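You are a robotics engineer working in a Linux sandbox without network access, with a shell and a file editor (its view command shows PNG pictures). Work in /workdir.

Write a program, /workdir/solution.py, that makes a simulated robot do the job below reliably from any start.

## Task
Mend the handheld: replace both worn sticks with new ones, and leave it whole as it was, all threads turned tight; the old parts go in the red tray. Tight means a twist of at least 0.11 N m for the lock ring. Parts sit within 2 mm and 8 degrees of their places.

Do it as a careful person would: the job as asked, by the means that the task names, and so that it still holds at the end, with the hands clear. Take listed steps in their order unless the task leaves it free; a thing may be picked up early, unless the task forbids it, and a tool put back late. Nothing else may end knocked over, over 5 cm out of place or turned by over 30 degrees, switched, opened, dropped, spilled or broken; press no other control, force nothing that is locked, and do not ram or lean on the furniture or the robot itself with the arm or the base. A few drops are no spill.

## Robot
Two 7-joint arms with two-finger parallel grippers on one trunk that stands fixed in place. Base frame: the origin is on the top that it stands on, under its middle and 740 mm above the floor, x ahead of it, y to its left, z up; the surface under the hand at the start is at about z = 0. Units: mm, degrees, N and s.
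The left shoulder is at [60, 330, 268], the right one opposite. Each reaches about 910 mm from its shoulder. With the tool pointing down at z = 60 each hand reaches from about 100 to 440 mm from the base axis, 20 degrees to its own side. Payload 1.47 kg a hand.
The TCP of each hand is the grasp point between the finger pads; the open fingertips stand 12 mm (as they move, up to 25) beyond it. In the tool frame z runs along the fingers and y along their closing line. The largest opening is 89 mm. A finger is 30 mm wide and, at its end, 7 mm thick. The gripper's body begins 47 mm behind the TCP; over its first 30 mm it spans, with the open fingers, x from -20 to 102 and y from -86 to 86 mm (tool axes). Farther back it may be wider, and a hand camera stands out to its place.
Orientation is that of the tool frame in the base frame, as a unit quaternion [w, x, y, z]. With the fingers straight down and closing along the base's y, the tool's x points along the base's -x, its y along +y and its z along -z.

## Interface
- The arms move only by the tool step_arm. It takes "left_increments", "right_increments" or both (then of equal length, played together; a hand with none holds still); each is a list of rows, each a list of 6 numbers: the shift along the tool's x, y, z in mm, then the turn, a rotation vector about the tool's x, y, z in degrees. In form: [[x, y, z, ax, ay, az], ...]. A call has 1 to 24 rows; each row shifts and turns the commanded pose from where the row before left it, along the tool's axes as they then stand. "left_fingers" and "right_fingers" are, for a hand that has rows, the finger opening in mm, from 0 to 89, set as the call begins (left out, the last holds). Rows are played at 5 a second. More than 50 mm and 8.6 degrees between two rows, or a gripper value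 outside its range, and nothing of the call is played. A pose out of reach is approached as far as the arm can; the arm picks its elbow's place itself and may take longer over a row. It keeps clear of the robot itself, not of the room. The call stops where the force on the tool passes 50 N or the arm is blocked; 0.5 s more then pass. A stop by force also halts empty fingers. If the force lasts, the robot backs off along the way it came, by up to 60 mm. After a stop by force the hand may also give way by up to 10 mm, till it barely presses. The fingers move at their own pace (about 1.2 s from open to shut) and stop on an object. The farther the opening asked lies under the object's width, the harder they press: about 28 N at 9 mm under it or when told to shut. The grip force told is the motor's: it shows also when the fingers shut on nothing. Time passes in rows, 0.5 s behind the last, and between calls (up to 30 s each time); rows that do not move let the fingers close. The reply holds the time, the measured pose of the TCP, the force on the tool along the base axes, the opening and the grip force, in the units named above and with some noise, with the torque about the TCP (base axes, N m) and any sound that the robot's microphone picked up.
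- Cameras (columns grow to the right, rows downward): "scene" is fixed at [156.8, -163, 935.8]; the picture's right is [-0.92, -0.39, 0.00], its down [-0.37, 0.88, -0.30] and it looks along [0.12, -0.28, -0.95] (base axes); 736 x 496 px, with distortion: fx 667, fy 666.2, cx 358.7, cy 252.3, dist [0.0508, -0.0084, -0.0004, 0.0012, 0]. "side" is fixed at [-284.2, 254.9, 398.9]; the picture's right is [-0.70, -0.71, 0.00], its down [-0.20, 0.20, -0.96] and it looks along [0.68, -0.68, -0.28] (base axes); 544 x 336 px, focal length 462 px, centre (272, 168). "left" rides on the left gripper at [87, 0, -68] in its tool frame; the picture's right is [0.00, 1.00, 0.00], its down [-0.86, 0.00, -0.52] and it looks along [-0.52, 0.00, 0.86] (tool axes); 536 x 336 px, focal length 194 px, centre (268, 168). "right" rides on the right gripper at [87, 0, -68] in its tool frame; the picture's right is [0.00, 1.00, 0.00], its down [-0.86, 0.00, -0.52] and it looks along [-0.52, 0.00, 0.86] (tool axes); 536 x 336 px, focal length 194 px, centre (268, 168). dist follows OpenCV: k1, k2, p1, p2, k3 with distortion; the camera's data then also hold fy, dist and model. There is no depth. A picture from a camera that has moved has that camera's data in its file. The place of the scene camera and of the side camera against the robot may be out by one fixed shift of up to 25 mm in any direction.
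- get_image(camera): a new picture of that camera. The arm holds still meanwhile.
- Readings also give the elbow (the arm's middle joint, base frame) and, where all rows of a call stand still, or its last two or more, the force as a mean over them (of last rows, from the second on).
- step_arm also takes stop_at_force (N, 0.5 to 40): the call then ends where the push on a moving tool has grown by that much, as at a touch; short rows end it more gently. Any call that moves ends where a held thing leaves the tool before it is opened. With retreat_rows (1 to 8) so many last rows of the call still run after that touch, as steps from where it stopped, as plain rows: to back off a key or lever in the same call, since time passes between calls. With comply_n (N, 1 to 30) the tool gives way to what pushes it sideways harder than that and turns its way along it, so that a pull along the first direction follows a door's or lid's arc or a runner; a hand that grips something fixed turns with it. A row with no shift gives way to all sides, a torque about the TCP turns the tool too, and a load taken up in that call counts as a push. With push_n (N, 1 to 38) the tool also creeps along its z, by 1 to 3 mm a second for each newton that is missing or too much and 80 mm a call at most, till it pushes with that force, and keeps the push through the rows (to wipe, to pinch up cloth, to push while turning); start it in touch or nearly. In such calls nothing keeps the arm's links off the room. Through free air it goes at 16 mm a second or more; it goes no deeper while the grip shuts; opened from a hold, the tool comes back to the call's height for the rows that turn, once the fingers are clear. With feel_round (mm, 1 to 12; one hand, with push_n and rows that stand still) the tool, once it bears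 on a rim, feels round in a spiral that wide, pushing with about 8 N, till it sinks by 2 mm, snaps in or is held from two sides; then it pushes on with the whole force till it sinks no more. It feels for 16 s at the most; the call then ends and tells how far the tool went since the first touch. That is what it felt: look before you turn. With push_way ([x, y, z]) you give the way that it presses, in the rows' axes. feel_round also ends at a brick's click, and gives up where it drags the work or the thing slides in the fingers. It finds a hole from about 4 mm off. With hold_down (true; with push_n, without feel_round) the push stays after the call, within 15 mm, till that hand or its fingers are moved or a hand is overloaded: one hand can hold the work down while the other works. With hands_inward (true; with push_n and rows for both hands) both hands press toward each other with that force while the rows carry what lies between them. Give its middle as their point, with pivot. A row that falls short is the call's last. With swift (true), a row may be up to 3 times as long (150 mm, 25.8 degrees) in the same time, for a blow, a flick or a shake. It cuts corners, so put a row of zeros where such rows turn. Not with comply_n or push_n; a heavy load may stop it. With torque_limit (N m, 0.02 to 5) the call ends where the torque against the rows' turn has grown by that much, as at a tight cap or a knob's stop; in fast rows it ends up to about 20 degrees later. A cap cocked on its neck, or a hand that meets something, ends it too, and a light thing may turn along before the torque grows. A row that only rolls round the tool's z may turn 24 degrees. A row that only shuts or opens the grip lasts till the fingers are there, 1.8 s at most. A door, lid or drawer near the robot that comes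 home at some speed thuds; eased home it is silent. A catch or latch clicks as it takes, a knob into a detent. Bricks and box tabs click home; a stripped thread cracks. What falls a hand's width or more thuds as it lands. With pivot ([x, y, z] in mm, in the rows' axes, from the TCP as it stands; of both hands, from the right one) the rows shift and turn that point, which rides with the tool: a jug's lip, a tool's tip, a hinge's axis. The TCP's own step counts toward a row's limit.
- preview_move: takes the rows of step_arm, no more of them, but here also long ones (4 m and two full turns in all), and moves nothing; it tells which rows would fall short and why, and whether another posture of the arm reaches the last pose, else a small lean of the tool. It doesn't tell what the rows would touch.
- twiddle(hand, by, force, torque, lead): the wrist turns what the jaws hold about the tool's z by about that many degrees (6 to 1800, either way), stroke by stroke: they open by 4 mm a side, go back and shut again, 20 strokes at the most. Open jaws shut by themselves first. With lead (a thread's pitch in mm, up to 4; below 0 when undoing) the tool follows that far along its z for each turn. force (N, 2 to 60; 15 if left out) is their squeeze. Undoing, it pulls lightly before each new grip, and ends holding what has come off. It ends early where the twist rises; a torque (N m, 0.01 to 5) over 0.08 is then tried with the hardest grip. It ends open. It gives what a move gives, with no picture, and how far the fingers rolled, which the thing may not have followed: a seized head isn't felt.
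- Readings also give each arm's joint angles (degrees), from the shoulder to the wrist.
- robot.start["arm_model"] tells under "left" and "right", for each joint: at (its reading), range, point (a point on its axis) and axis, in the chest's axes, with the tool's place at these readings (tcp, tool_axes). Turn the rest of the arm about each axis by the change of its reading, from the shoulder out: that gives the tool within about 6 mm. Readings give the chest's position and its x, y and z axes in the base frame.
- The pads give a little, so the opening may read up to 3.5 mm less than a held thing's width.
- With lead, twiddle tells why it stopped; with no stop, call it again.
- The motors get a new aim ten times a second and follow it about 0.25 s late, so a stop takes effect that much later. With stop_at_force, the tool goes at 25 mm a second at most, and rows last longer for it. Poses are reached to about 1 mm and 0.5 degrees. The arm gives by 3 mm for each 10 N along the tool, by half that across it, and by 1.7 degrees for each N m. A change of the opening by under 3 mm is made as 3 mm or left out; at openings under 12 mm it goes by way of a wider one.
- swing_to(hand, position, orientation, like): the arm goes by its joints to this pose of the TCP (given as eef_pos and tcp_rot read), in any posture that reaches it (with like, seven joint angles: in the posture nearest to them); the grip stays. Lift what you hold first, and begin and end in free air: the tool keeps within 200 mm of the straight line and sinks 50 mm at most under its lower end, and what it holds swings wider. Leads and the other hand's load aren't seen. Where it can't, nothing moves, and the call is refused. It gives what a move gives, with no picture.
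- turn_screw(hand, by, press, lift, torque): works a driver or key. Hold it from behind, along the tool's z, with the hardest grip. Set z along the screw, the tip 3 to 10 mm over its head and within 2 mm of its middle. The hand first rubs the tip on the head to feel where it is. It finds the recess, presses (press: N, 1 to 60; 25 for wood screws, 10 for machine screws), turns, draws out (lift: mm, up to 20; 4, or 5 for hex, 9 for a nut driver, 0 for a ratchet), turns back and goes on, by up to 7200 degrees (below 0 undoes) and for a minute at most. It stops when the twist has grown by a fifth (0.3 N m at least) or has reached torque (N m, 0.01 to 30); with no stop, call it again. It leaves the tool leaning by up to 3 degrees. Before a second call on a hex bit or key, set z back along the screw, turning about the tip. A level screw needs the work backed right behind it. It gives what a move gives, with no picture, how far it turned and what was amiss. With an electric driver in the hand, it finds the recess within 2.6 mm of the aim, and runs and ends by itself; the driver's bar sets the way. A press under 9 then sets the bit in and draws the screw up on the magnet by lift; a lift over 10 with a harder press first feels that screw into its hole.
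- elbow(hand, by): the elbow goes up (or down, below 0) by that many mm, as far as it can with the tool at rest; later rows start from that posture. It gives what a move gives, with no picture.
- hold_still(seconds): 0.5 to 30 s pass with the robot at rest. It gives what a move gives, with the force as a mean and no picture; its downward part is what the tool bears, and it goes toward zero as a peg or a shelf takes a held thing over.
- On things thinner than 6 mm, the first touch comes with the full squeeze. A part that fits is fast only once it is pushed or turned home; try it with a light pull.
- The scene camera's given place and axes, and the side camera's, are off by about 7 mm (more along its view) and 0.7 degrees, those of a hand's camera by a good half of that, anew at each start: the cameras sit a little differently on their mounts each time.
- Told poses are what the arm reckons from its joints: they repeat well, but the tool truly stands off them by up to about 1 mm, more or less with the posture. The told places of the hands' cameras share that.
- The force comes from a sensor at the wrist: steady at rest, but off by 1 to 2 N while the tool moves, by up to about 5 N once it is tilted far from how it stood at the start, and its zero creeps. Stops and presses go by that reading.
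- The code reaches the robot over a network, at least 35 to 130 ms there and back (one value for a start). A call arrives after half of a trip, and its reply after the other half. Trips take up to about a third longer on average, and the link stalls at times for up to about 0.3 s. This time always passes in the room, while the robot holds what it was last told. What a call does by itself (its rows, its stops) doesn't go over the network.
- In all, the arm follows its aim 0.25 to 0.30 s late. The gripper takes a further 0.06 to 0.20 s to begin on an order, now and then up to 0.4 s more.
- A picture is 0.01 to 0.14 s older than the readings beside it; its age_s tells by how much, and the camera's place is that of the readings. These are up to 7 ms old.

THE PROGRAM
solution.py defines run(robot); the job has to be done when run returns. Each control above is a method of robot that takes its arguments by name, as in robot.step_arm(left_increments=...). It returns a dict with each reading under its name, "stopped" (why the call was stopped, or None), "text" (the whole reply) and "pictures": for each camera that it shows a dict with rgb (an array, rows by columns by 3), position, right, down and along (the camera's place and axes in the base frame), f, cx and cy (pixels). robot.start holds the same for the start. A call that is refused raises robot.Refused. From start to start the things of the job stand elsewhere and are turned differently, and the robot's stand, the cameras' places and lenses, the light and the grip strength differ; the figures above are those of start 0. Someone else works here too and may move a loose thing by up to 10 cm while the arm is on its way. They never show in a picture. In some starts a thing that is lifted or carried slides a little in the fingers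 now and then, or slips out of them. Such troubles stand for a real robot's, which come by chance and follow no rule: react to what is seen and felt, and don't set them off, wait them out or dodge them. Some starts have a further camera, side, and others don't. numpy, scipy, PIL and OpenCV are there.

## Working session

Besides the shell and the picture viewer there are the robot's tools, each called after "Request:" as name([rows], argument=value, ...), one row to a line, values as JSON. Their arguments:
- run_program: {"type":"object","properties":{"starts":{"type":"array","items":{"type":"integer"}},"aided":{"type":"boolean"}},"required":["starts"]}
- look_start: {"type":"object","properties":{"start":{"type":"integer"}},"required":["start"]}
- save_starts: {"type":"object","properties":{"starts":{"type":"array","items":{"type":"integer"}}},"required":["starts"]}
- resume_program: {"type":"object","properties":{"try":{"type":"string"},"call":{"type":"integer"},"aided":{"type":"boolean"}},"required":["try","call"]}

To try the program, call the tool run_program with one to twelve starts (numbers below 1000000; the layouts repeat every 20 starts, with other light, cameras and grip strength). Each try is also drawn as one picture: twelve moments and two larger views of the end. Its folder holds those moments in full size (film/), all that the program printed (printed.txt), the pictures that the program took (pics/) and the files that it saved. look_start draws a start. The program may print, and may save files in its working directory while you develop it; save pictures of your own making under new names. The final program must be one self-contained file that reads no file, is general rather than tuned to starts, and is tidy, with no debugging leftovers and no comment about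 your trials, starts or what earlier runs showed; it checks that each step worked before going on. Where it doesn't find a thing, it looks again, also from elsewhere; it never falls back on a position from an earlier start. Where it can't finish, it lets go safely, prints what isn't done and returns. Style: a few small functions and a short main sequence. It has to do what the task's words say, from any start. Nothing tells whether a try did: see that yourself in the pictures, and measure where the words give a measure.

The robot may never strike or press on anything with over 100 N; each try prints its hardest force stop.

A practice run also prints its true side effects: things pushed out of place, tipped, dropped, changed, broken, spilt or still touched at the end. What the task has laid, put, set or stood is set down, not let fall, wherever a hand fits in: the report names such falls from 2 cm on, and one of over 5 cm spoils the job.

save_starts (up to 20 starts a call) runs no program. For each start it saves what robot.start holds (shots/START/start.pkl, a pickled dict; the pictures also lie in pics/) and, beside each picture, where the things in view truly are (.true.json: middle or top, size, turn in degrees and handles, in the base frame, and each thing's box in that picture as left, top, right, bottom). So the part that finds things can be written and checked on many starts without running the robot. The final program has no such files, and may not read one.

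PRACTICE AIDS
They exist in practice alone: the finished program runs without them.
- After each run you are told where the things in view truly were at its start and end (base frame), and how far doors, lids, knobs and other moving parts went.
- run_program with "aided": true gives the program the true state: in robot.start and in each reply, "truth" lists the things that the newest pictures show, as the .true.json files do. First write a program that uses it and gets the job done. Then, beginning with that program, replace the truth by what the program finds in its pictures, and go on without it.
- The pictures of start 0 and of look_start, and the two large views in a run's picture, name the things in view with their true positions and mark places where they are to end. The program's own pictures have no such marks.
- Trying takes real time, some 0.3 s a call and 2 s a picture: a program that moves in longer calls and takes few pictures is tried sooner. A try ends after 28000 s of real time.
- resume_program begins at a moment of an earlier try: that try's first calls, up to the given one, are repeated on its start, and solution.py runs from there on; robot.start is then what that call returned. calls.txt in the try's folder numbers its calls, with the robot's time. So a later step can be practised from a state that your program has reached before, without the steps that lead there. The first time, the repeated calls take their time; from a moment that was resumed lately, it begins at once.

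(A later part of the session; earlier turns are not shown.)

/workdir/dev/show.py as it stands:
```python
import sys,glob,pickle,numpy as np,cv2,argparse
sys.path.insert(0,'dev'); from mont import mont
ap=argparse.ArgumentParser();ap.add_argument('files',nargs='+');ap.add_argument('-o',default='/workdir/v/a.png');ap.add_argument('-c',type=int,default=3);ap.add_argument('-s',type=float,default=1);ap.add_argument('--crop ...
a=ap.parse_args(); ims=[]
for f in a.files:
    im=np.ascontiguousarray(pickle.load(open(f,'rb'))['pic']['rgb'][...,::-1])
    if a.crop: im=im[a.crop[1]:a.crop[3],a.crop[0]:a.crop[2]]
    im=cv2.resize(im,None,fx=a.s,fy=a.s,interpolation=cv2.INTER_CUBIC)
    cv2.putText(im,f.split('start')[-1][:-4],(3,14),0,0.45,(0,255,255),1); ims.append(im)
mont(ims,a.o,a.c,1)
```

View /workdir/v/a.png

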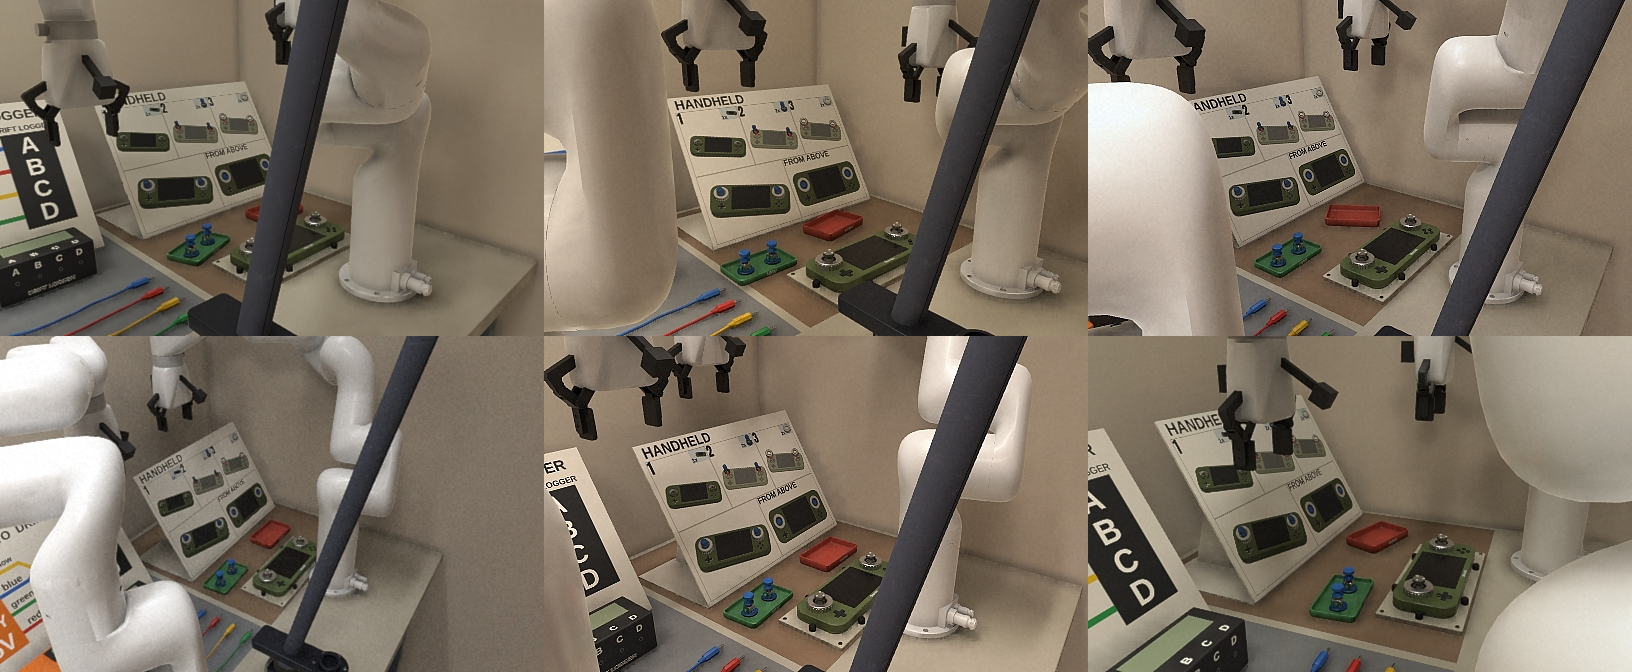

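```bash
cd /workdir; cut -c1-290 runs/020_start10/printed.txt | head -30; grep -h -A1 "^pull" runs/020*/printed.txt runs/019*/printed.txt | grep ^pull | cut -c1-200
```

```text
work     t=14.7 p=[ 290.6 -277.6  201. ] yaw=-1 fz=0.1 tq=0.01 w=58.1 [] []
down     t=40.5 p=[ 242.7 -221.6   54.5] yaw=-194 fz=0.2 tq=0.0 w=54.7 [('lock', [-0.7, 0.6, -21.5], -90.0, 0), ('worn', [-2.7, 0.6, -22.5], -90.0, 0)] []
pull7 -0.4 t=76.8 p=[ 242.3 -221.3   61.9] yaw=-104 fz=-0.2 tq=0.0 w=42.5 [('lock', [-0.3, 0.3, -22.9], -89.0, 0), ('worn', [-1.3, 0.3, -29.9], -90.0, 0)] []
STOP stopped in row 4 (right hand): the held thing left the tool; the commanded pose is now the measured one t=78.2 p=[ 242.6 -221.3   88.2] yaw=-104 fz=-0.2 tq=0.0 w=29.9 [('lock', [-0.6, 0.3, -52.2], -90.0, 0), ('worn', [-2.6, 0.3, -56.2], -90.0, 0)] []
off      t=78.2 p=[ 242.6 -221.3   88.2] yaw=-104 fz=-0.2 tq=0.0 w=29.9 [('lock', [-0.6, 0.3, -52.2], -90.0, 0), ('worn', [-2.6, 0.3, -56.2], -90.0, 0)] []
carried  t=79.7 p=[ 221.3 -132.2   85.8] yaw=-129 fz=-0.2 tq=0.01 w=29.9 [] []
parked   t=83.3 p=[ 221.7 -133.    25.3] yaw=-129 fz=0.5 tq=0.01 w=29.9 [] []
down     t=92.2 p=[ 243.5 -389.    53.4] yaw=-243 fz=0.3 tq=0.0 w=56.1 [('lock', [-0.5, 0.0, -20.4], -90.0, 0), ('worn', [-2.5, 0.0, -21.4], -90.0, 0)] []
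pull7 -0.2 t=128.0 p=[ 242.9 -389.1   61.8] yaw=-153 fz=0.0 tq=0.0 w=43.5 [('lock', [0.1, 0.1, -22.8], -88.0, 0), ('worn', [-1.9, 0.1, -29.8], -90.0, 0)] []
off      t=129.3 p=[ 243.5 -389.4   87.8] yaw=-153 fz=-0.2 tq=0.0 w=43.5 [('lock', [-0.5, -0.6, -22.8], -88.0, 0), ('worn', [-2.5, 0.4, -55.8], -90.0, 0)] []
carried  t=132.0 p=[ 284.2 -132.5   87.6] yaw=-139 fz=-0.2 tq=0.01 w=43.5 [('lock', [-0.2, 0.5, -22.6], -73.0, 0)] []
parked   t=135.6 p=[ 284.4 -132.7   28.2] yaw=-139 fz=-0.2 tq=0.0 w=43.5 [('lock', [-0.4, -0.3, -22.2], -73.0, 0)] []
worn     t=141.7 p=[ 241.4 -220.6   66.7] yaw=-114 fz=5.6 tq=-0.01 w=18.0 [('lock', [0.6, -0.4, -30.7], -89.0, 0), ('worn', [-1.4, -0.4, -34.7], -90.0, 0)] []
out      t=143.3 p=[ 241.5 -220.1   98.4] yaw=-114 fz=-2.2 tq=-0.02 w=18.0 [('lock', [0.5, 0.1, -44.4], -89.0, 5), ('worn', [-1.5, -0.9, -34.4], -90.0, 0)] []
STOP stopped in row 4 (right hand): the held thing left the tool; the commanded pose is now the measured one t=144.7 p=[ 297.7 -314.    98.4] yaw=-140 fz=0.0 tq=0.0 w=5.4 [] []
carried  t=144.7 p=[ 297.7 -314.    98.4] yaw=-140 fz=0.0 tq=0.0 w=5.4 [] []
in tray  t=149.2 p=[ 362.8 -403.7   48.4] yaw=-140 fz=0.0 tq=0.0 w=5.4 [] []
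worn     t=155.9 p=[ 238.7 -390.4   65.4] yaw=-163 fz=0.5 tq=0.01 w=17.7 [('worn', [-0.7, -0.6, -26.4], -111.0, 6)] []
out      t=157.5 p=[ 238.8 -390.2   98.4] yaw=-163 fz=0.0 tq=0.0 w=17.7 [('worn', [-1.8, 0.2, -26.4], -111.0, 6)] []
carried  t=159.1 p=[ 344.1 -390.7   98.2] yaw=-161 fz=0.1 tq=0.0 w=17.7 [('worn', [-1.1, -0.3, -26.2], -109.0, 6)] []
in tray  t=163.6 p=[ 405.1 -377.8   49.9] yaw=-161 fz=0.8 tq=0.0 w=17.7 [('worn', [-1.1, -0.2, -26.9], -109.0, 6)] []
new      t=175.1 p=[ 384.9 -161.2   54.5] yaw=-114 fz=0.2 tq=0.0 w=18.0 [('new ', [-1.9, -0.8, -31.5], -90.0, 1)] []
carried  t=178.2 p=[ 272.5 -223.2   97.8] yaw=-114 fz=0.0 tq=0.0 w=17.7 [('new ', [4.5, 12.2, -26.8], -62.0, 57), ('lock', [2.5, -3.8, -52.8], -100.0, 6), ('worn', [0.5, -3.8, -55.8], -103.0, 6)] []
probe    t=180.0 p=[ 271.7 -223.5   87.9] yaw=-114 fz=1.3 tq=0.01 w=17.7 [('new ', [5.3, 13.5, -23.9], -53.0, 67), ('lock', [1.3, -2.5, -42.9], -103.0, 9), ('worn', [0.3, -2.5, -46.9], -102.0, 9)] []
probe    t=181.9 p=[ 273.7 -224.2   86.8] yaw=-114 fz=0.4 tq=0.01 w=17.7 [('new ', [5.3, 13.2, -23.8], -52.0, 68), ('lock', [-0.7, -1.8, -41.8], -103.0, 9), ('worn', [-2.7, -1.8, -45.8], -102.0, 9)] []
probe    t=183.9 p=[ 272.8 -223.    85.9] yaw=-114 fz=0.9 tq=0.0 w=17.7 [('new ', [5.2, 13.0, -23.9], -51.0, 68), ('lock', [0.2, -3.0, -40.9], -103.0, 9), ('worn', [-1.8, -3.0, -44.9], -102.0, 9)] []
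probe    t=185.7 p=[ 270.7 -223.2   86.4] yaw=-114 fz=1.0 tq=0.02 w=17.7 [('new ', [5.3, 13.2, -23.4], -52.0, 68), ('lock', [2.3, -2.8, -41.4], -103.0, 9), ('worn', [0.3, -2.8, -45.4], -102.0, 9)] []
probe    t=187.4 p=[ 269.9 -223.7   86.8] yaw=-114 fz=0.3 tq=0.0 w=17.7 [('new ', [5.1, 12.7, -23.8], -51.0, 68), ('lock', [3.1, -2.3, -41.8], -103.0, 9), ('worn', [1.1, -3.3, -45.8], -102.0, 9)] []
probe    t=189.2 p=[ 271.6 -225.2   87. ] yaw=-114 fz=0.6 tq=0.0 w=17.7 [('new ', [5.4, 13.2, -24.0], -51.0, 68), ('lock', [1.4, -0.8, -42.0], -103.0, 9), ('worn', [-0.6, -1.8, -46.0], -102.0, 10)] []
probe    t=191.0 p=[ 271.7 -225.1   86.9] yaw=-114 fz=0.7 tq=0.01 w=17.7 [('new ', [5.3, 13.1, -23.9], -52.0, 68), ('lock', [1.3, -0.9, -41.9], -104.0, 9), ('worn', [-0.7, -1.9, -45.9], -102.0, 9)] []
pull7 -0.4 t=76.8 p=[ 242.3 -221.3   61.9] yaw=-104 fz=-0.2 tq=0.0 w=42.5 [('lock', [-0.3, 0.3, -22.9], -89.0, 0), ('worn', [-1.3, 0.3, -29.9], -90.0, 0)] []
pull7 -0.2 t=128.0 p=[ 242.9 -389.1   61.8] yaw=-153 fz=0.0 tq=0.0 w=43.5 [('lock', [0.1, 0.1, -22.8], -88.0, 0), ('worn', [-1.9, 0.1, -29.8], -90.0, 0)] []
pull7 -2.6 t=76.8 p=[ 292.3 -221.2   61.4] yaw=-110 fz=-2.4 tq=-0.02 w=42.4 [('lock', [-0.3, 0.2, -23.4], -94.0, 1), ('worn', [-2.3, 0.2, -26.4], -90.0, 1)] []
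pull8 -0.4 t=84.8 p=[ 292.3 -220.8   63.3] yaw=-110 fz=0.1 tq=0.0 w=42.4 [('lock', [0.7, 0.8, -24.3], -4.0, 0), ('worn', [-1.3, -0.2, -31.3], -90.0, 0)] []
pull7 -0.5 t=135.6 p=[ 293.8 -389.4   62.6] yaw=-149 fz=0.1 tq=-0.01 w=44.0 [('lock', [-0.8, -0.6, -23.6], -88.0, 0), ('worn', [-2.8, 0.4, -30.6], -90.0, 0)] []
pull7 -2.8 t=75.0 p=[ 242.  -121.    61.9] yaw=-86 fz=-2.4 tq=-0.01 w=42.9 [('lock', [0.0, 0.0, -23.9], -100.0, 1), ('worn', [-2.0, 0.0, -26.9], -90.0, 1)] []
pull8 -0.1 t=82.8 p=[ 242.1 -121.3   63.6] yaw=-86 fz=0.0 tq=0.0 w=42.9 [('lock', [0.9, 0.3, -24.6], -10.0, 0), ('worn', [-1.1, 0.3, -31.6], -90.0, 0)] []
pull7 -0.3 t=133.1 p=[ 241.7 -289.1   63. ] yaw=-122 fz=-0.1 tq=0.0 w=43.9 [('lock', [0.3, 0.1, -24.0], -90.0, 0), ('worn', [-1.7, 0.1, -31.0], -90.0, 0)] []
pull7 -0.3 t=79.2 p=[ 291.7 -171.7   62. ] yaw=-101 fz=-0.2 tq=0.0 w=42.4 [('lock', [0.3, 0.7, -23.0], -86.0, 0), ('worn', [-1.7, 0.7, -30.0], -90.0, 0)] []
pull7 -3.4 t=132.0 p=[ 291.8 -339.5   60.2] yaw=-137 fz=-3.0 tq=0.02 w=42.4 [('lock', [0.2, 0.5, -23.2], -92.0, 0), ('worn', [-1.8, 0.5, -26.2], -90.0, 0)] []
pull8 -0.3 t=140.1 p=[ 291.7 -339.6   61.7] yaw=-137 fz=0.0 tq=0.01 w=42.4 [('lock', [0.3, 0.6, -22.7], -2.0, 0), ('worn', [-1.7, 0.6, -29.7], -90.0, 0)] []
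pull7 -0.8 t=78.7 p=[ 291.7 -121.    62.6] yaw=-93 fz=-0.7 tq=0.0 w=43.7 [('lock', [0.3, -1.0, -23.6], -88.0, 0), ('worn', [-0.7, 0.0, -30.6], -90.0, 0)] []
pull7 -0.7 t=131.6 p=[ 292.5 -289.7   61.9] yaw=-125 fz=-0.6 tq=-0.01 w=43.1 [('lock', [-0.5, -1.3, -23.9], -86.0, 0), ('worn', [-1.5, 0.7, -29.9], -90.0, 0)] []
pull7 -3.0 t=80.5 p=[ 291.5 -221.4   62.5] yaw=-110 fz=-2.7 tq=-0.02 w=42.4 [('lock', [-0.5, -0.6, -24.5], -94.0, 1), ('worn', [-2.5, -0.6, -27.5], -89.0, 1)] []
pull8 -0.4 t=88.5 p=[ 291.4 -221.6   63.7] yaw=-110 fz=-0.1 tq=0.0 w=42.4 [('lock', [-0.4, 0.6, -24.7], -4.0, 0), ('worn', [-2.4, 0.6, -31.7], -89.0, 0)] []
pull7 -0.3 t=141.1 p=[ 293.  -389.2   62.1] yaw=-149 fz=0.0 tq=-0.01 w=44.0 [('lock', [0.0, 0.2, -23.1], -88.0, 0), ('worn', [-2.0, 0.2, -30.1], -90.0, 0)] []
pull7 -0.6 t=79.0 p=[ 291.2 -121.4   62.8] yaw=-93 fz=-0.2 tq=0.0 w=43.9 [('lock', [-0.2, 0.4, -23.8], -90.0, 0), ('worn', [-1.2, 0.4, -30.8], -89.0, 0)] []
pull7 -0.7 t=133.4 p=[ 293.6 -288.9   61.9] yaw=-125 fz=-0.4 tq=0.0 w=42.9 [('lock', [-0.6, -1.1, -23.9], -82.0, 0), ('worn', [-2.6, -0.1, -29.9], -89.0, 0)] []
pull7 -0.2 t=75.9 p=[ 292.2 -171.2   62.5] yaw=-101 fz=-0.4 tq=0.01 w=42.4 [('lock', [-0.2, 0.2, -23.5], -86.0, 0), ('worn', [-3.2, 0.2, -30.5], -90.0, 0)] []
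pull7 -3.1 t=127.1 p=[ 292.7 -339.1   60.6] yaw=-137 fz=-3.1 tq=0.03 w=42.4 [('lock', [0.3, 1.1, -22.6], -91.0, 1), ('worn', [-1.7, 1.1, -26.6], -90.0, 1)] []
pull8 -0.3 t=135.1 p=[ 292.4 -339.2   62.4] yaw=-137 fz=-0.4 tq=0.01 w=42.4 [('lock', [-0.4, 1.2, -23.4], -2.0, 1), ('worn', [-1.4, 1.2, -30.4], -90.0, 0)] []
pull7 -2.9 t=78.5 p=[ 192.1 -120.6   61. ] yaw=-77 fz=-2.6 tq=0.01 w=42.4 [('lock', [-0.1, -0.4, -23.0], -92.0, 0), ('worn', [-2.1, -0.4, -27.0], -90.0, 1)] []
pull8 -0.3 t=86.7 p=[ 192.5 -120.8   62.7] yaw=-77 fz=0.0 tq=0.01 w=42.8 [('lock', [0.5, -0.2, -23.7], -1.0, 0), ('worn', [-2.5, -0.2, -30.7], -90.0, 0)] []
pull7 -0.1 t=138.7 p=[ 192.1 -289.4   62.7] yaw=-118 fz=0.2 tq=0.02 w=44.0 [('lock', [-0.1, -0.6, -23.7], -88.0, 0), ('worn', [-2.1, 0.4, -30.7], -90.0, 0)] []
pull7 -3.0 t=75.6 p=[ 241.6 -121.5   61.7] yaw=-86 fz=-2.8 tq=0.0 w=42.4 [('lock', [0.4, 0.5, -23.7], -100.0, 1), ('worn', [-1.6, 0.5, -27.7], -90.0, 1)] []
pull8 -0.4 t=83.0 p=[ 241.2 -121.8   62.5] yaw=-86 fz=-0.2 tq=0.0 w=42.4 [('lock', [-0.2, 0.8, -23.5], -11.0, 0), ('worn', [-2.2, 0.8, -30.5], -90.0, 0)] []
pull7 -0.4 t=133.3 p=[ 241.8 -289.3   63.3] yaw=-122 fz=-0.3 tq=0.01 w=44.1 [('lock', [0.2, 0.3, -24.3], -89.0, 0), ('worn', [-1.8, 0.3, -31.3], -90.0, 0)] []
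```

```bash
cd /workdir; python3 dev/show.py runs/020_start10/{11,12,13,14,15,17,18,19,21,22,23,27,31,38,47}_*.pkl -c 3 -o v/a.png; ls runs/020_start10 | head -80 | tr '\n' ' '; tail -5 runs/020_start10/calls.txt | cut -c1-300
```

```text
01_ov0.pkl 02_ov1.pkl 03_ov2.pkl 04_ov3.pkl 05_ov4.pkl 06_cal.pkl 07_cal.pkl 08_cal.pkl 09_cal.pkl 10_cal.pkl 11_ring.pkl 12_ring_held.pkl 13_parked.pkl 14_ring.pkl 15_ring_held.pkl 16_parked.pkl 17_worn.pkl 18_worn_held.pkl 19_red.pkl 20_red_over.pkl 21_red_done.pkl 22_worn.pkl 23_worn_held.pkl 24_red.pkl 25_red_over.pkl 26_red_done.pkl 27_socket.pkl 28_new.pkl 29_new_held.pkl 30_new_over.pkl 31_new_in.pkl 32_socket.pkl 33_new.pkl 34_new_held.pkl 35_new_over.pkl 36_new_in.pkl 37_fitted.pkl 38_loose.pkl 39_loose_held.pkl 40_ring_over.pkl 41_done.pkl 42_fitted.pkl 43_loose.pkl 44_loose_held.pkl 45_ring_over.pkl 46_done.pkl 47_end.pkl calls.txt film film.png pics printed.txt solution.py 399 534.8 s step_arm
400 535.6 s step_arm
401 535.6 s get_image
402 537.8 s step_arm
403 537.9 s get_image
```

View /workdir/v/a.png

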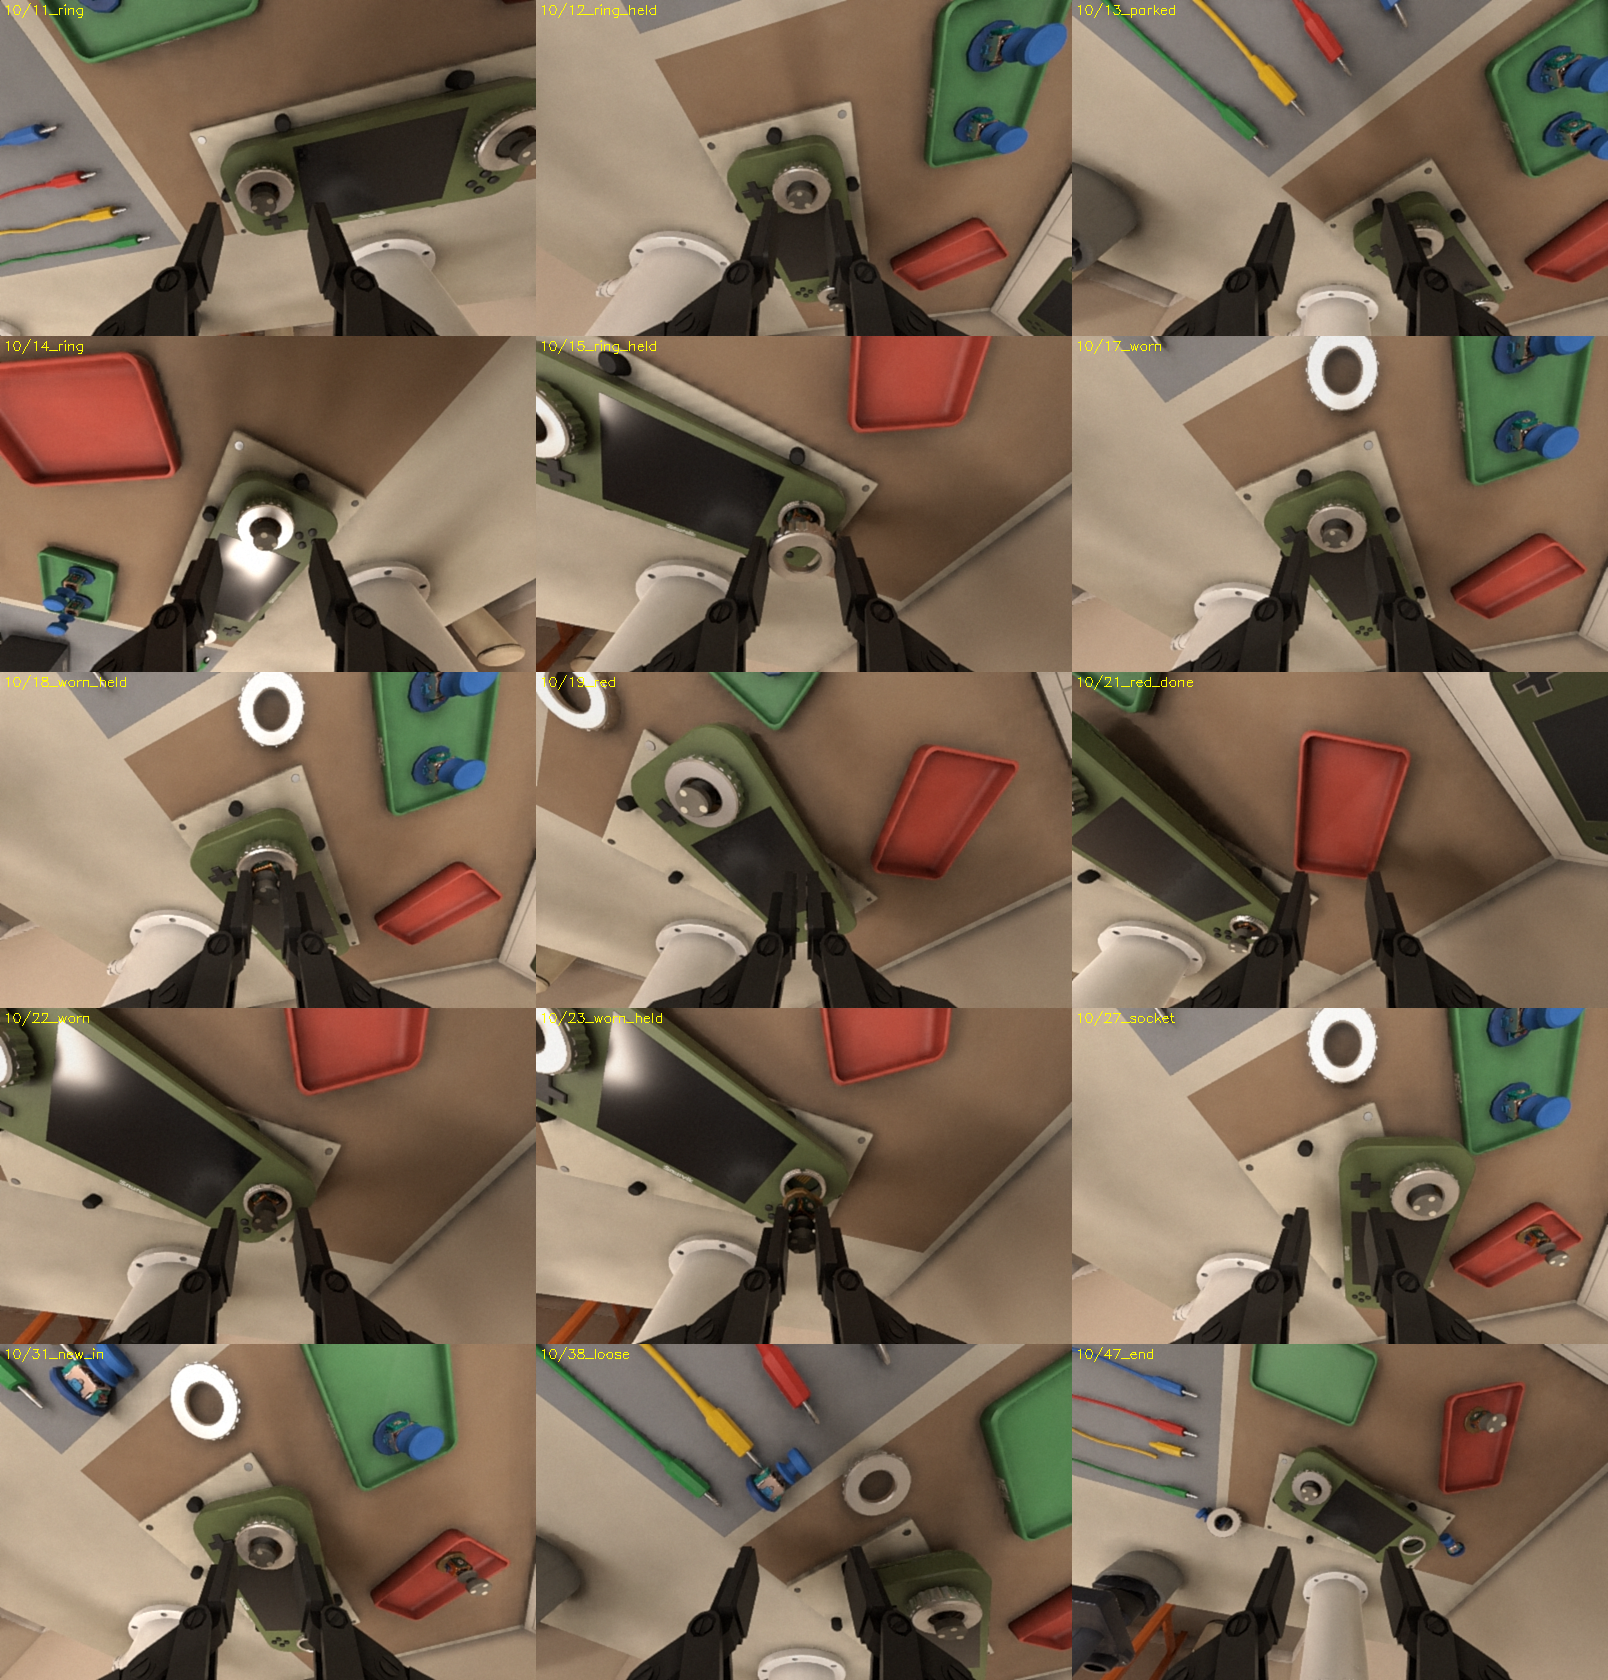

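```bash
cd /workdir; for d in runs/019* runs/020_start{3,4,5,6,7,8,9}; do echo == $d; grep -E "^(new|probe|key|new_in) " $d/printed.txt | grep -v "'lock'" | sed -e 's/ t=[0-9.]*//' -e 's/ tq=[-0-9.]*//' | cut -c1-130; done
```

```text
== runs/019_start13
new      p=[306.  -75.7  54.4] yaw=-90 fz=0.4 w=18.0 [('new ', [-1.0, -0.3, -32.4], -93.0, 0)] []
probe    p=[ 190.9 -121.3   69.2] yaw=-87 fz=1.0 w=17.6 [('new ', [-0.9, 0.3, -32.2], -97.0, 0)] []
key      p=[ 192.3 -121.    70. ] yaw=-84 fz=0.3 w=17.6 [('new ', [-1.3, 0.0, -32.0], -94.0, 0)] []
key      p=[ 192.1 -121.    69.9] yaw=-90 fz=0.5 w=17.6 [('new ', [-1.1, 0.0, -31.9], -100.0, 0)] []
key      p=[ 192.2 -120.8   69.4] yaw=-82 fz=0.4 w=17.6 [('new ', [-1.2, -0.2, -32.4], -91.0, 0)] []
key      p=[ 191.8 -121.4   70.1] yaw=-93 fz=0.5 w=17.6 [('new ', [-0.8, 0.4, -32.1], -102.0, 1)] []
key      p=[ 192.4 -120.7   69.5] yaw=-79 fz=0.4 w=17.6 [('new ', [-1.4, 0.7, -32.5], -88.0, 0)] []
key      p=[ 191.7 -121.1   70.1] yaw=-96 fz=0.9 w=17.6 [('new ', [-1.7, 1.1, -32.1], -105.0, 0)] []
new_in   p=[ 191.8 -121.    85.4] yaw=-96 fz=0.3 w=36.4 [('new ', [-1.8, 0.0, -48.4], -107.0, 3)] []
new      p=[ 303.9 -130.4   54.8] yaw=-131 fz=0.1 w=17.6 [('new ', [0.1, -0.6, -32.8], -92.0, 0)] []
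probe    p=[ 191.7 -289.1   65.2] yaw=-128 fz=0.7 w=17.6 [('new ', [-0.7, 0.1, -33.2], -89.0, 0)] []
new_in   p=[ 191.8 -289.1   85.1] yaw=-128 fz=0.1 w=36.4 [('new ', [-0.8, 0.1, -53.1], -90.0, 0)] []
== runs/019_start2
new      p=[354.3 -81.2  54.8] yaw=-77 fz=0.0 w=18.1 [('new ', [-1.3, -0.8, -31.8], -71.0, 3)] []
probe    p=[ 242.3 -120.3   64.8] yaw=-96 fz=-0.1 w=18.1 [('new ', [-2.3, -0.7, -31.8], -90.0, 2)] []
new_in   p=[ 242.5 -120.6   85.4] yaw=-96 fz=-0.3 w=36.3 [('new ', [-2.5, -0.4, -53.4], -90.0, 0)] []
new      p=[ 371.  -131.8   55. ] yaw=-113 fz=0.3 w=18.1 [('new ', [-1.0, -2.2, -33.0], -71.0, 0)] []
probe    p=[ 241.8 -288.8   69.8] yaw=-132 fz=-0.2 w=18.1 [('new ', [-1.8, -1.2, -32.8], -90.0, 1)] []
key      p=[ 242.2 -289.2   70.3] yaw=-130 fz=0.6 w=18.1 [('new ', [-2.2, -0.8, -33.3], -87.0, 0)] []
key      p=[ 242.9 -288.7   70.2] yaw=-135 fz=0.7 w=18.1 [('new ', [-1.9, -1.3, -33.2], -93.0, 0)] []
key      p=[ 241.3 -288.7   70.4] yaw=-127 fz=0.2 w=18.1 [('new ', [-1.3, -1.3, -32.4], -84.0, 0)] []
key      p=[ 241.9 -289.1   70.2] yaw=-138 fz=-0.1 w=18.1 [('new ', [-1.9, -0.9, -32.2], -96.0, 1)] []
key      p=[ 242.1 -289.    70.4] yaw=-124 fz=0.1 w=18.1 [('new ', [-1.1, -2.0, -32.4], -81.0, 1)] []
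key      p=[ 241.9 -289.    70.5] yaw=-141 fz=0.0 w=18.1 [('new ', [-1.9, -1.0, -32.5], -99.0, 1)] []
new_in   p=[ 242.4 -289.3   84.9] yaw=-141 fz=-0.1 w=36.3 [('new ', [-2.4, -0.7, -52.9], -90.0, 0)] []
== runs/020_start3
new      p=[ 441.4 -237.2   54.8] yaw=-126 fz=0.6 w=17.6 [('new ', [-1.4, -0.8, -32.8], -95.0, 1)] []
probe    p=[ 291.2 -220.5   70.7] yaw=-120 fz=0.5 w=17.6 [('new ', [-1.2, -1.5, -33.7], -86.0, 1)] []
key      p=[ 291.9 -221.2   71.2] yaw=-120 fz=0.6 w=17.6 [('new ', [-0.9, -0.8, -34.2], -86.0, 1)] []
key      p=[ 290.5 -220.8   71. ] yaw=-116 fz=0.9 w=17.6 [('new ', [-1.5, -1.2, -34.0], -82.0, 1)] []
key      p=[ 290.7 -220.3   70.4] yaw=-124 fz=0.0 w=17.6 [('new ', [-1.7, -1.7, -33.4], -90.0, 1)] []
key      p=[ 290.3 -220.9   71.2] yaw=-112 fz=0.7 w=17.6 [('new ', [-1.3, -1.1, -34.2], -78.0, 0)] []
key      p=[ 290.9 -221.3   71.2] yaw=-128 fz=0.7 w=17.6 [('new ', [-1.9, -0.7, -33.2], -94.0, 0)] []
new_in   p=[ 290.4 -221.4   84.8] yaw=-128 fz=0.2 w=36.5 [('new ', [-1.4, 0.4, -52.8], -89.0, 0)] []
new      p=[ 436.1 -291.7   56.1] yaw=-165 fz=0.2 w=17.9 [('new ', [-2.1, -0.3, -33.1], -95.0, 2)] []
probe    p=[ 292.1 -389.2   66. ] yaw=-159 fz=1.0 w=17.9 [('new ', [-2.1, -0.8, -33.0], -89.0, 2)] []
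new_in   p=[ 291.7 -389.    84.7] yaw=-159 fz=0.0 w=35.2 [('new ', [-1.7, -1.0, -52.7], -90.0, 0)] []
== runs/020_start4
new      p=[ 370.4 -114.3   55.6] yaw=-74 fz=0.0 w=17.9 [('new ', [-1.4, -0.7, -32.6], -68.0, 3)] []
probe    p=[ 241.4 -121.1   70. ] yaw=-96 fz=0.1 w=17.9 [('new ', [-1.4, 0.1, -33.0], -90.0, 3)] []
key      p=[ 240.8 -120.4   65.5] yaw=-96 fz=0.1 w=17.9 [('new ', [-0.8, -0.6, -32.5], -90.0, 1)] []
new_in   p=[ 240.5 -121.1   84.9] yaw=-96 fz=-0.2 w=35.6 [('new ', [-0.5, 0.1, -52.9], -90.0, 0)] []
new      p=[ 391.5 -164.4   54.4] yaw=-110 fz=0.4 w=17.9 [('new ', [-0.5, -1.6, -32.4], -68.0, 0)] []
probe    p=[ 242.3 -289.8   82.4] yaw=-132 fz=0.5 w=17.9 [('new ', [-1.3, -1.2, -32.4], -90.0, 0)] []
probe    p=[ 242.5 -288.8   81.4] yaw=-133 fz=-0.1 w=17.9 [('new ', [-1.5, -1.2, -32.4], -90.0, 0)] []
probe    p=[ 242.4 -287.7   69.1] yaw=-132 fz=0.5 w=17.9 [('new ', [-1.4, -1.3, -32.1], -90.0, 0)] []
key      p=[ 241.9 -288.1   69.5] yaw=-133 fz=0.2 w=17.9 [('new ', [-0.9, -1.9, -32.5], -90.0, 1)] []
key      p=[ 241.4 -288.    68.9] yaw=-128 fz=0.0 w=17.9 [('new ', [-1.4, -1.0, -31.9], -86.0, 0)] []
key      p=[ 241.1 -287.8   64.7] yaw=-136 fz=0.5 w=17.9 [('new ', [-1.1, -1.2, -32.7], -94.0, 1)] []
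new_in   p=[ 241.  -287.6   85.4] yaw=-136 fz=0.3 w=35.6 [('new ', [-1.0, -1.4, -53.4], -94.0, 0)] []
== runs/020_start5
new      p=[395.4 -99.6  54. ] yaw=-102 fz=-0.1 w=18.0 [('new ', [-1.4, -0.4, -32.0], -81.0, 1)] []
probe    p=[ 291.9 -170.5   68.5] yaw=-111 fz=-0.4 w=18.0 [('new ', [-1.9, -0.5, -31.5], -89.0, 1)] []
key      p=[ 291.2 -171.4   68.2] yaw=-111 fz=-0.5 w=18.0 [('new ', [-1.2, -0.6, -31.2], -89.0, 1)] []
key      p=[ 291.3 -171.    68.2] yaw=-107 fz=-0.4 w=18.0 [('new ', [-1.3, 0.0, -31.2], -86.0, 1)] []
key      p=[ 290.5 -170.7   68.9] yaw=-114 fz=0.4 w=18.0 [('new ', [-1.5, -0.3, -31.9], -93.0, 1)] []
key      p=[ 290.4 -171.5   68.9] yaw=-103 fz=0.5 w=18.0 [('new ', [-1.4, -0.5, -31.9], -82.0, 1)] []
key      p=[ 290.8 -171.    68.6] yaw=-118 fz=0.3 w=18.0 [('new ', [-1.8, 0.0, -31.6], -97.0, 1)] []
new_in   p=[ 290.1 -170.4   84.8] yaw=-118 fz=-0.4 w=36.4 [('new ', [-1.1, -0.6, -47.8], -97.0, 1)] []
new      p=[ 402.5 -153.    54.5] yaw=-138 fz=-0.4 w=17.6 [('new ', [-0.5, 0.0, -32.5], -81.0, 0)] []
probe    p=[ 290.3 -339.    66. ] yaw=-147 fz=0.3 w=17.6 [('new ', [-1.3, 0.0, -34.0], -91.0, 0)] []
new_in   p=[ 290.1 -338.3   85.4] yaw=-147 fz=-0.4 w=36.4 [('new ', [-1.1, -0.7, -53.4], -91.0, 0)] []
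probe    p=[ 292.  -338.4   56.9] yaw=-138 fz=0.3 w=29.6 [('new ', [-2.0, -0.6, -24.9], -90.0, 0)] []
== runs/020_start6
new      p=[ 431.1 -102.    54.7] yaw=-93 fz=-0.1 w=17.7 [('new ', [-1.1, -1.0, -31.7], -80.0, 2)] []
probe    p=[ 291.3 -120.8   69.4] yaw=-103 fz=-0.7 w=17.7 [('new ', [-1.3, -0.2, -32.4], -90.0, 2)] []
key      p=[ 291.  -120.8   64.7] yaw=-103 fz=0.6 w=17.7 [('new ', [-1.0, -0.2, -31.7], -90.0, 2)] []
new_in   p=[ 290.2 -121.4   84.9] yaw=-103 fz=-0.1 w=36.3 [('new ', [-0.2, 0.4, -52.9], -90.0, 0)] []
new      p=[ 441.  -155.1   54.7] yaw=-125 fz=0.1 w=18.0 [('new ', [0.0, -1.9, -32.7], -80.0, 1)] []
probe    p=[ 292.1 -288.5   81.7] yaw=-135 fz=0.2 w=18.0 [('new ', [-1.1, -1.5, -32.7], -90.0, 0)] []
probe    p=[ 293.1 -289.9   82.4] yaw=-135 fz=0.6 w=18.0 [('new ', [-1.1, -2.1, -32.4], -90.0, 1)] []
probe    p=[ 292.3 -287.    69.4] yaw=-135 fz=0.3 w=18.0 [('new ', [-1.3, -2.0, -32.4], -90.0, 0)] []
key      p=[ 291.6 -288.2   69.1] yaw=-135 fz=-0.2 w=18.0 [('new ', [-0.6, -1.8, -32.1], -90.0, 0)] []
key      p=[ 291.6 -288.    69.1] yaw=-131 fz=0.0 w=18.0 [('new ', [-1.6, -2.0, -32.1], -87.0, 0)] []
key      p=[ 291.2 -287.7   69.2] yaw=-139 fz=-0.1 w=18.0 [('new ', [-1.2, -1.3, -32.2], -94.0, 0)] []
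key      p=[ 291.  -288.6   69.7] yaw=-128 fz=0.5 w=18.0 [('new ', [-1.0, -1.4, -32.7], -83.0, 1)] []
key      p=[ 290.8 -288.2   69.4] yaw=-143 fz=0.5 w=18.0 [('new ', [-0.8, -0.8, -32.4], -98.0, 0)] []
new_in   p=[ 290.6 -288.    85. ] yaw=-143 fz=-0.5 w=36.3 [('new ', [-0.6, -1.0, -48.0], -98.0, 0)] []
== runs/020_start7
new      p=[ 406.8 -173.7   54.9] yaw=-101 fz=0.0 w=17.6 [('new ', [-0.8, -0.3, -32.9], -72.0, 1)] []
probe    p=[ 290.6 -221.2   70.5] yaw=-120 fz=-0.2 w=17.6 [('new ', [-0.6, 0.2, -32.5], -90.0, 1)] []
key      p=[ 291.1 -221.    64.6] yaw=-120 fz=0.6 w=17.6 [('new ', [-1.1, 0.0, -32.6], -90.0, 1)] []
new_in   p=[ 290.5 -221.3   85. ] yaw=-120 fz=-0.2 w=36.4 [('new ', [-0.5, 0.3, -53.0], -90.0, 0)] []
new      p=[ 425.  -225.1   55.4] yaw=-140 fz=0.7 w=18.0 [('new ', [-1.0, -0.9, -32.4], -71.0, 1)] []
probe    p=[ 291.8 -389.5   65.4] yaw=-159 fz=1.0 w=18.0 [('new ', [-0.8, -0.5, -32.4], -90.0, 1)] []
new_in   p=[ 292.  -389.3   85.5] yaw=-159 fz=-0.2 w=36.4 [('new ', [-1.0, 0.3, -53.5], -90.0, 0)] []
== runs/020_start8
new      p=[ 437.3 -103.    54.5] yaw=-122 fz=0.6 w=17.5 [('new ', [-1.3, 1.0, -31.5], -109.0, 3)] []
probe    p=[ 292.1 -120.8   69.2] yaw=-103 fz=0.6 w=17.5 [('new ', [-2.1, -0.2, -31.2], -91.0, 3)] []
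key      p=[ 291.  -120.9   69. ] yaw=-103 fz=0.5 w=17.5 [('new ', [-1.0, -0.1, -32.0], -90.0, 3)] []
key      p=[ 290.9 -121.8   68.7] yaw=-99 fz=0.1 w=17.5 [('new ', [-1.9, 0.8, -31.7], -86.0, 3)] []
key      p=[ 290.9 -120.7   68.5] yaw=-107 fz=0.6 w=17.5 [('new ', [-1.9, -0.3, -31.5], -95.0, 3)] []
key      p=[ 290.8 -120.8   69.2] yaw=-95 fz=0.6 w=17.5 [('new ', [-1.8, -0.2, -32.2], -82.0, 2)] []
key      p=[ 290.5 -121.2   68.6] yaw=-111 fz=0.7 w=17.5 [('new ', [-1.5, 0.2, -31.6], -98.0, 2)] []
new_in   p=[ 289.7 -121.1   85. ] yaw=-111 fz=-0.1 w=36.3 [('new ', [-0.7, 0.1, -48.0], -99.0, 1)] []
new      p=[ 417.8 -153.8   53.8] yaw=-154 fz=0.6 w=18.2 [('new ', [0.2, -0.2, -31.8], -109.0, 1)] []
probe    p=[ 290.7 -288.7   63.8] yaw=-135 fz=0.8 w=18.2 [('new ', [0.3, -0.3, -31.8], -90.0, 1)] []
new_in   p=[ 290.6 -288.2   85.3] yaw=-135 fz=0.3 w=36.3 [('new ', [0.4, -0.8, -53.3], -90.0, 0)] []
== runs/020_start9
new      p=[ 396.  -141.5   54.1] yaw=-111 fz=0.0 w=18.1 [('new ', [-2.0, -0.5, -32.1], -90.0, 0)] []
probe    p=[ 291.1 -170.4   68.5] yaw=-111 fz=-0.5 w=18.1 [('new ', [-2.1, -0.6, -31.5], -90.0, 0)] []
key      p=[ 291.2 -171.2   68.7] yaw=-110 fz=-0.5 w=18.1 [('new ', [-2.2, -0.8, -31.7], -89.0, 1)] []
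key      p=[ 291.1 -170.6   68.8] yaw=-107 fz=-0.3 w=18.1 [('new ', [-2.1, -1.4, -31.8], -86.0, 0)] []
key      p=[ 291.1 -170.7   69. ] yaw=-114 fz=0.2 w=18.1 [('new ', [-2.1, -1.3, -32.0], -94.0, 0)] []
key      p=[ 290.5 -171.3   69.6] yaw=-103 fz=0.5 w=18.1 [('new ', [-1.5, -0.7, -31.6], -82.0, 1)] []
key      p=[ 290.5 -170.7   69.5] yaw=-118 fz=0.2 w=18.1 [('new ', [-1.5, -0.3, -31.5], -97.0, 1)] []
new_in   p=[ 289.8 -171.7   85.3] yaw=-118 fz=0.0 w=36.5 [('new ', [0.2, -0.3, -53.3], -89.0, 0)] []
new      p=[ 395.4 -197.    55.1] yaw=-147 fz=0.1 w=17.7 [('new ', [-0.4, 0.0, -33.1], -90.0, 0)] []
probe    p=[ 291.6 -340.3   69.6] yaw=-147 fz=0.6 w=17.7 [('new ', [-0.6, 0.3, -32.6], -90.0, 0)] []
key      p=[ 290.8 -339.    69.5] yaw=-147 fz=-0.4 w=17.7 [('new ', [-0.8, 0.0, -32.5], -90.0, 1)] []
key      p=[ 290.8 -339.1   69.9] yaw=-143 fz=-0.5 w=17.7 [('new ', [0.2, 0.1, -32.9], -86.0, 1)] []
key      p=[ 290.6 -339.    69.4] yaw=-151 fz=-0.4 w=17.7 [('new ', [-0.6, 0.0, -32.4], -94.0, 1)] []
key      p=[ 291.1 -339.1   69.9] yaw=-140 fz=0.0 w=17.7 [('new ', [-1.1, 0.1, -32.9], -82.0, 0)] []
key      p=[ 290.3 -338.7   69.8] yaw=-155 fz=0.4 w=17.7 [('new ', [-0.3, 0.7, -32.8], -98.0, 1)] []
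new_in   p=[ 289.9 -338.2   85.5] yaw=-155 fz=-0.3 w=36.5 [('new ', [0.1, -0.8, -48.5], -98.0, 1)] []
```

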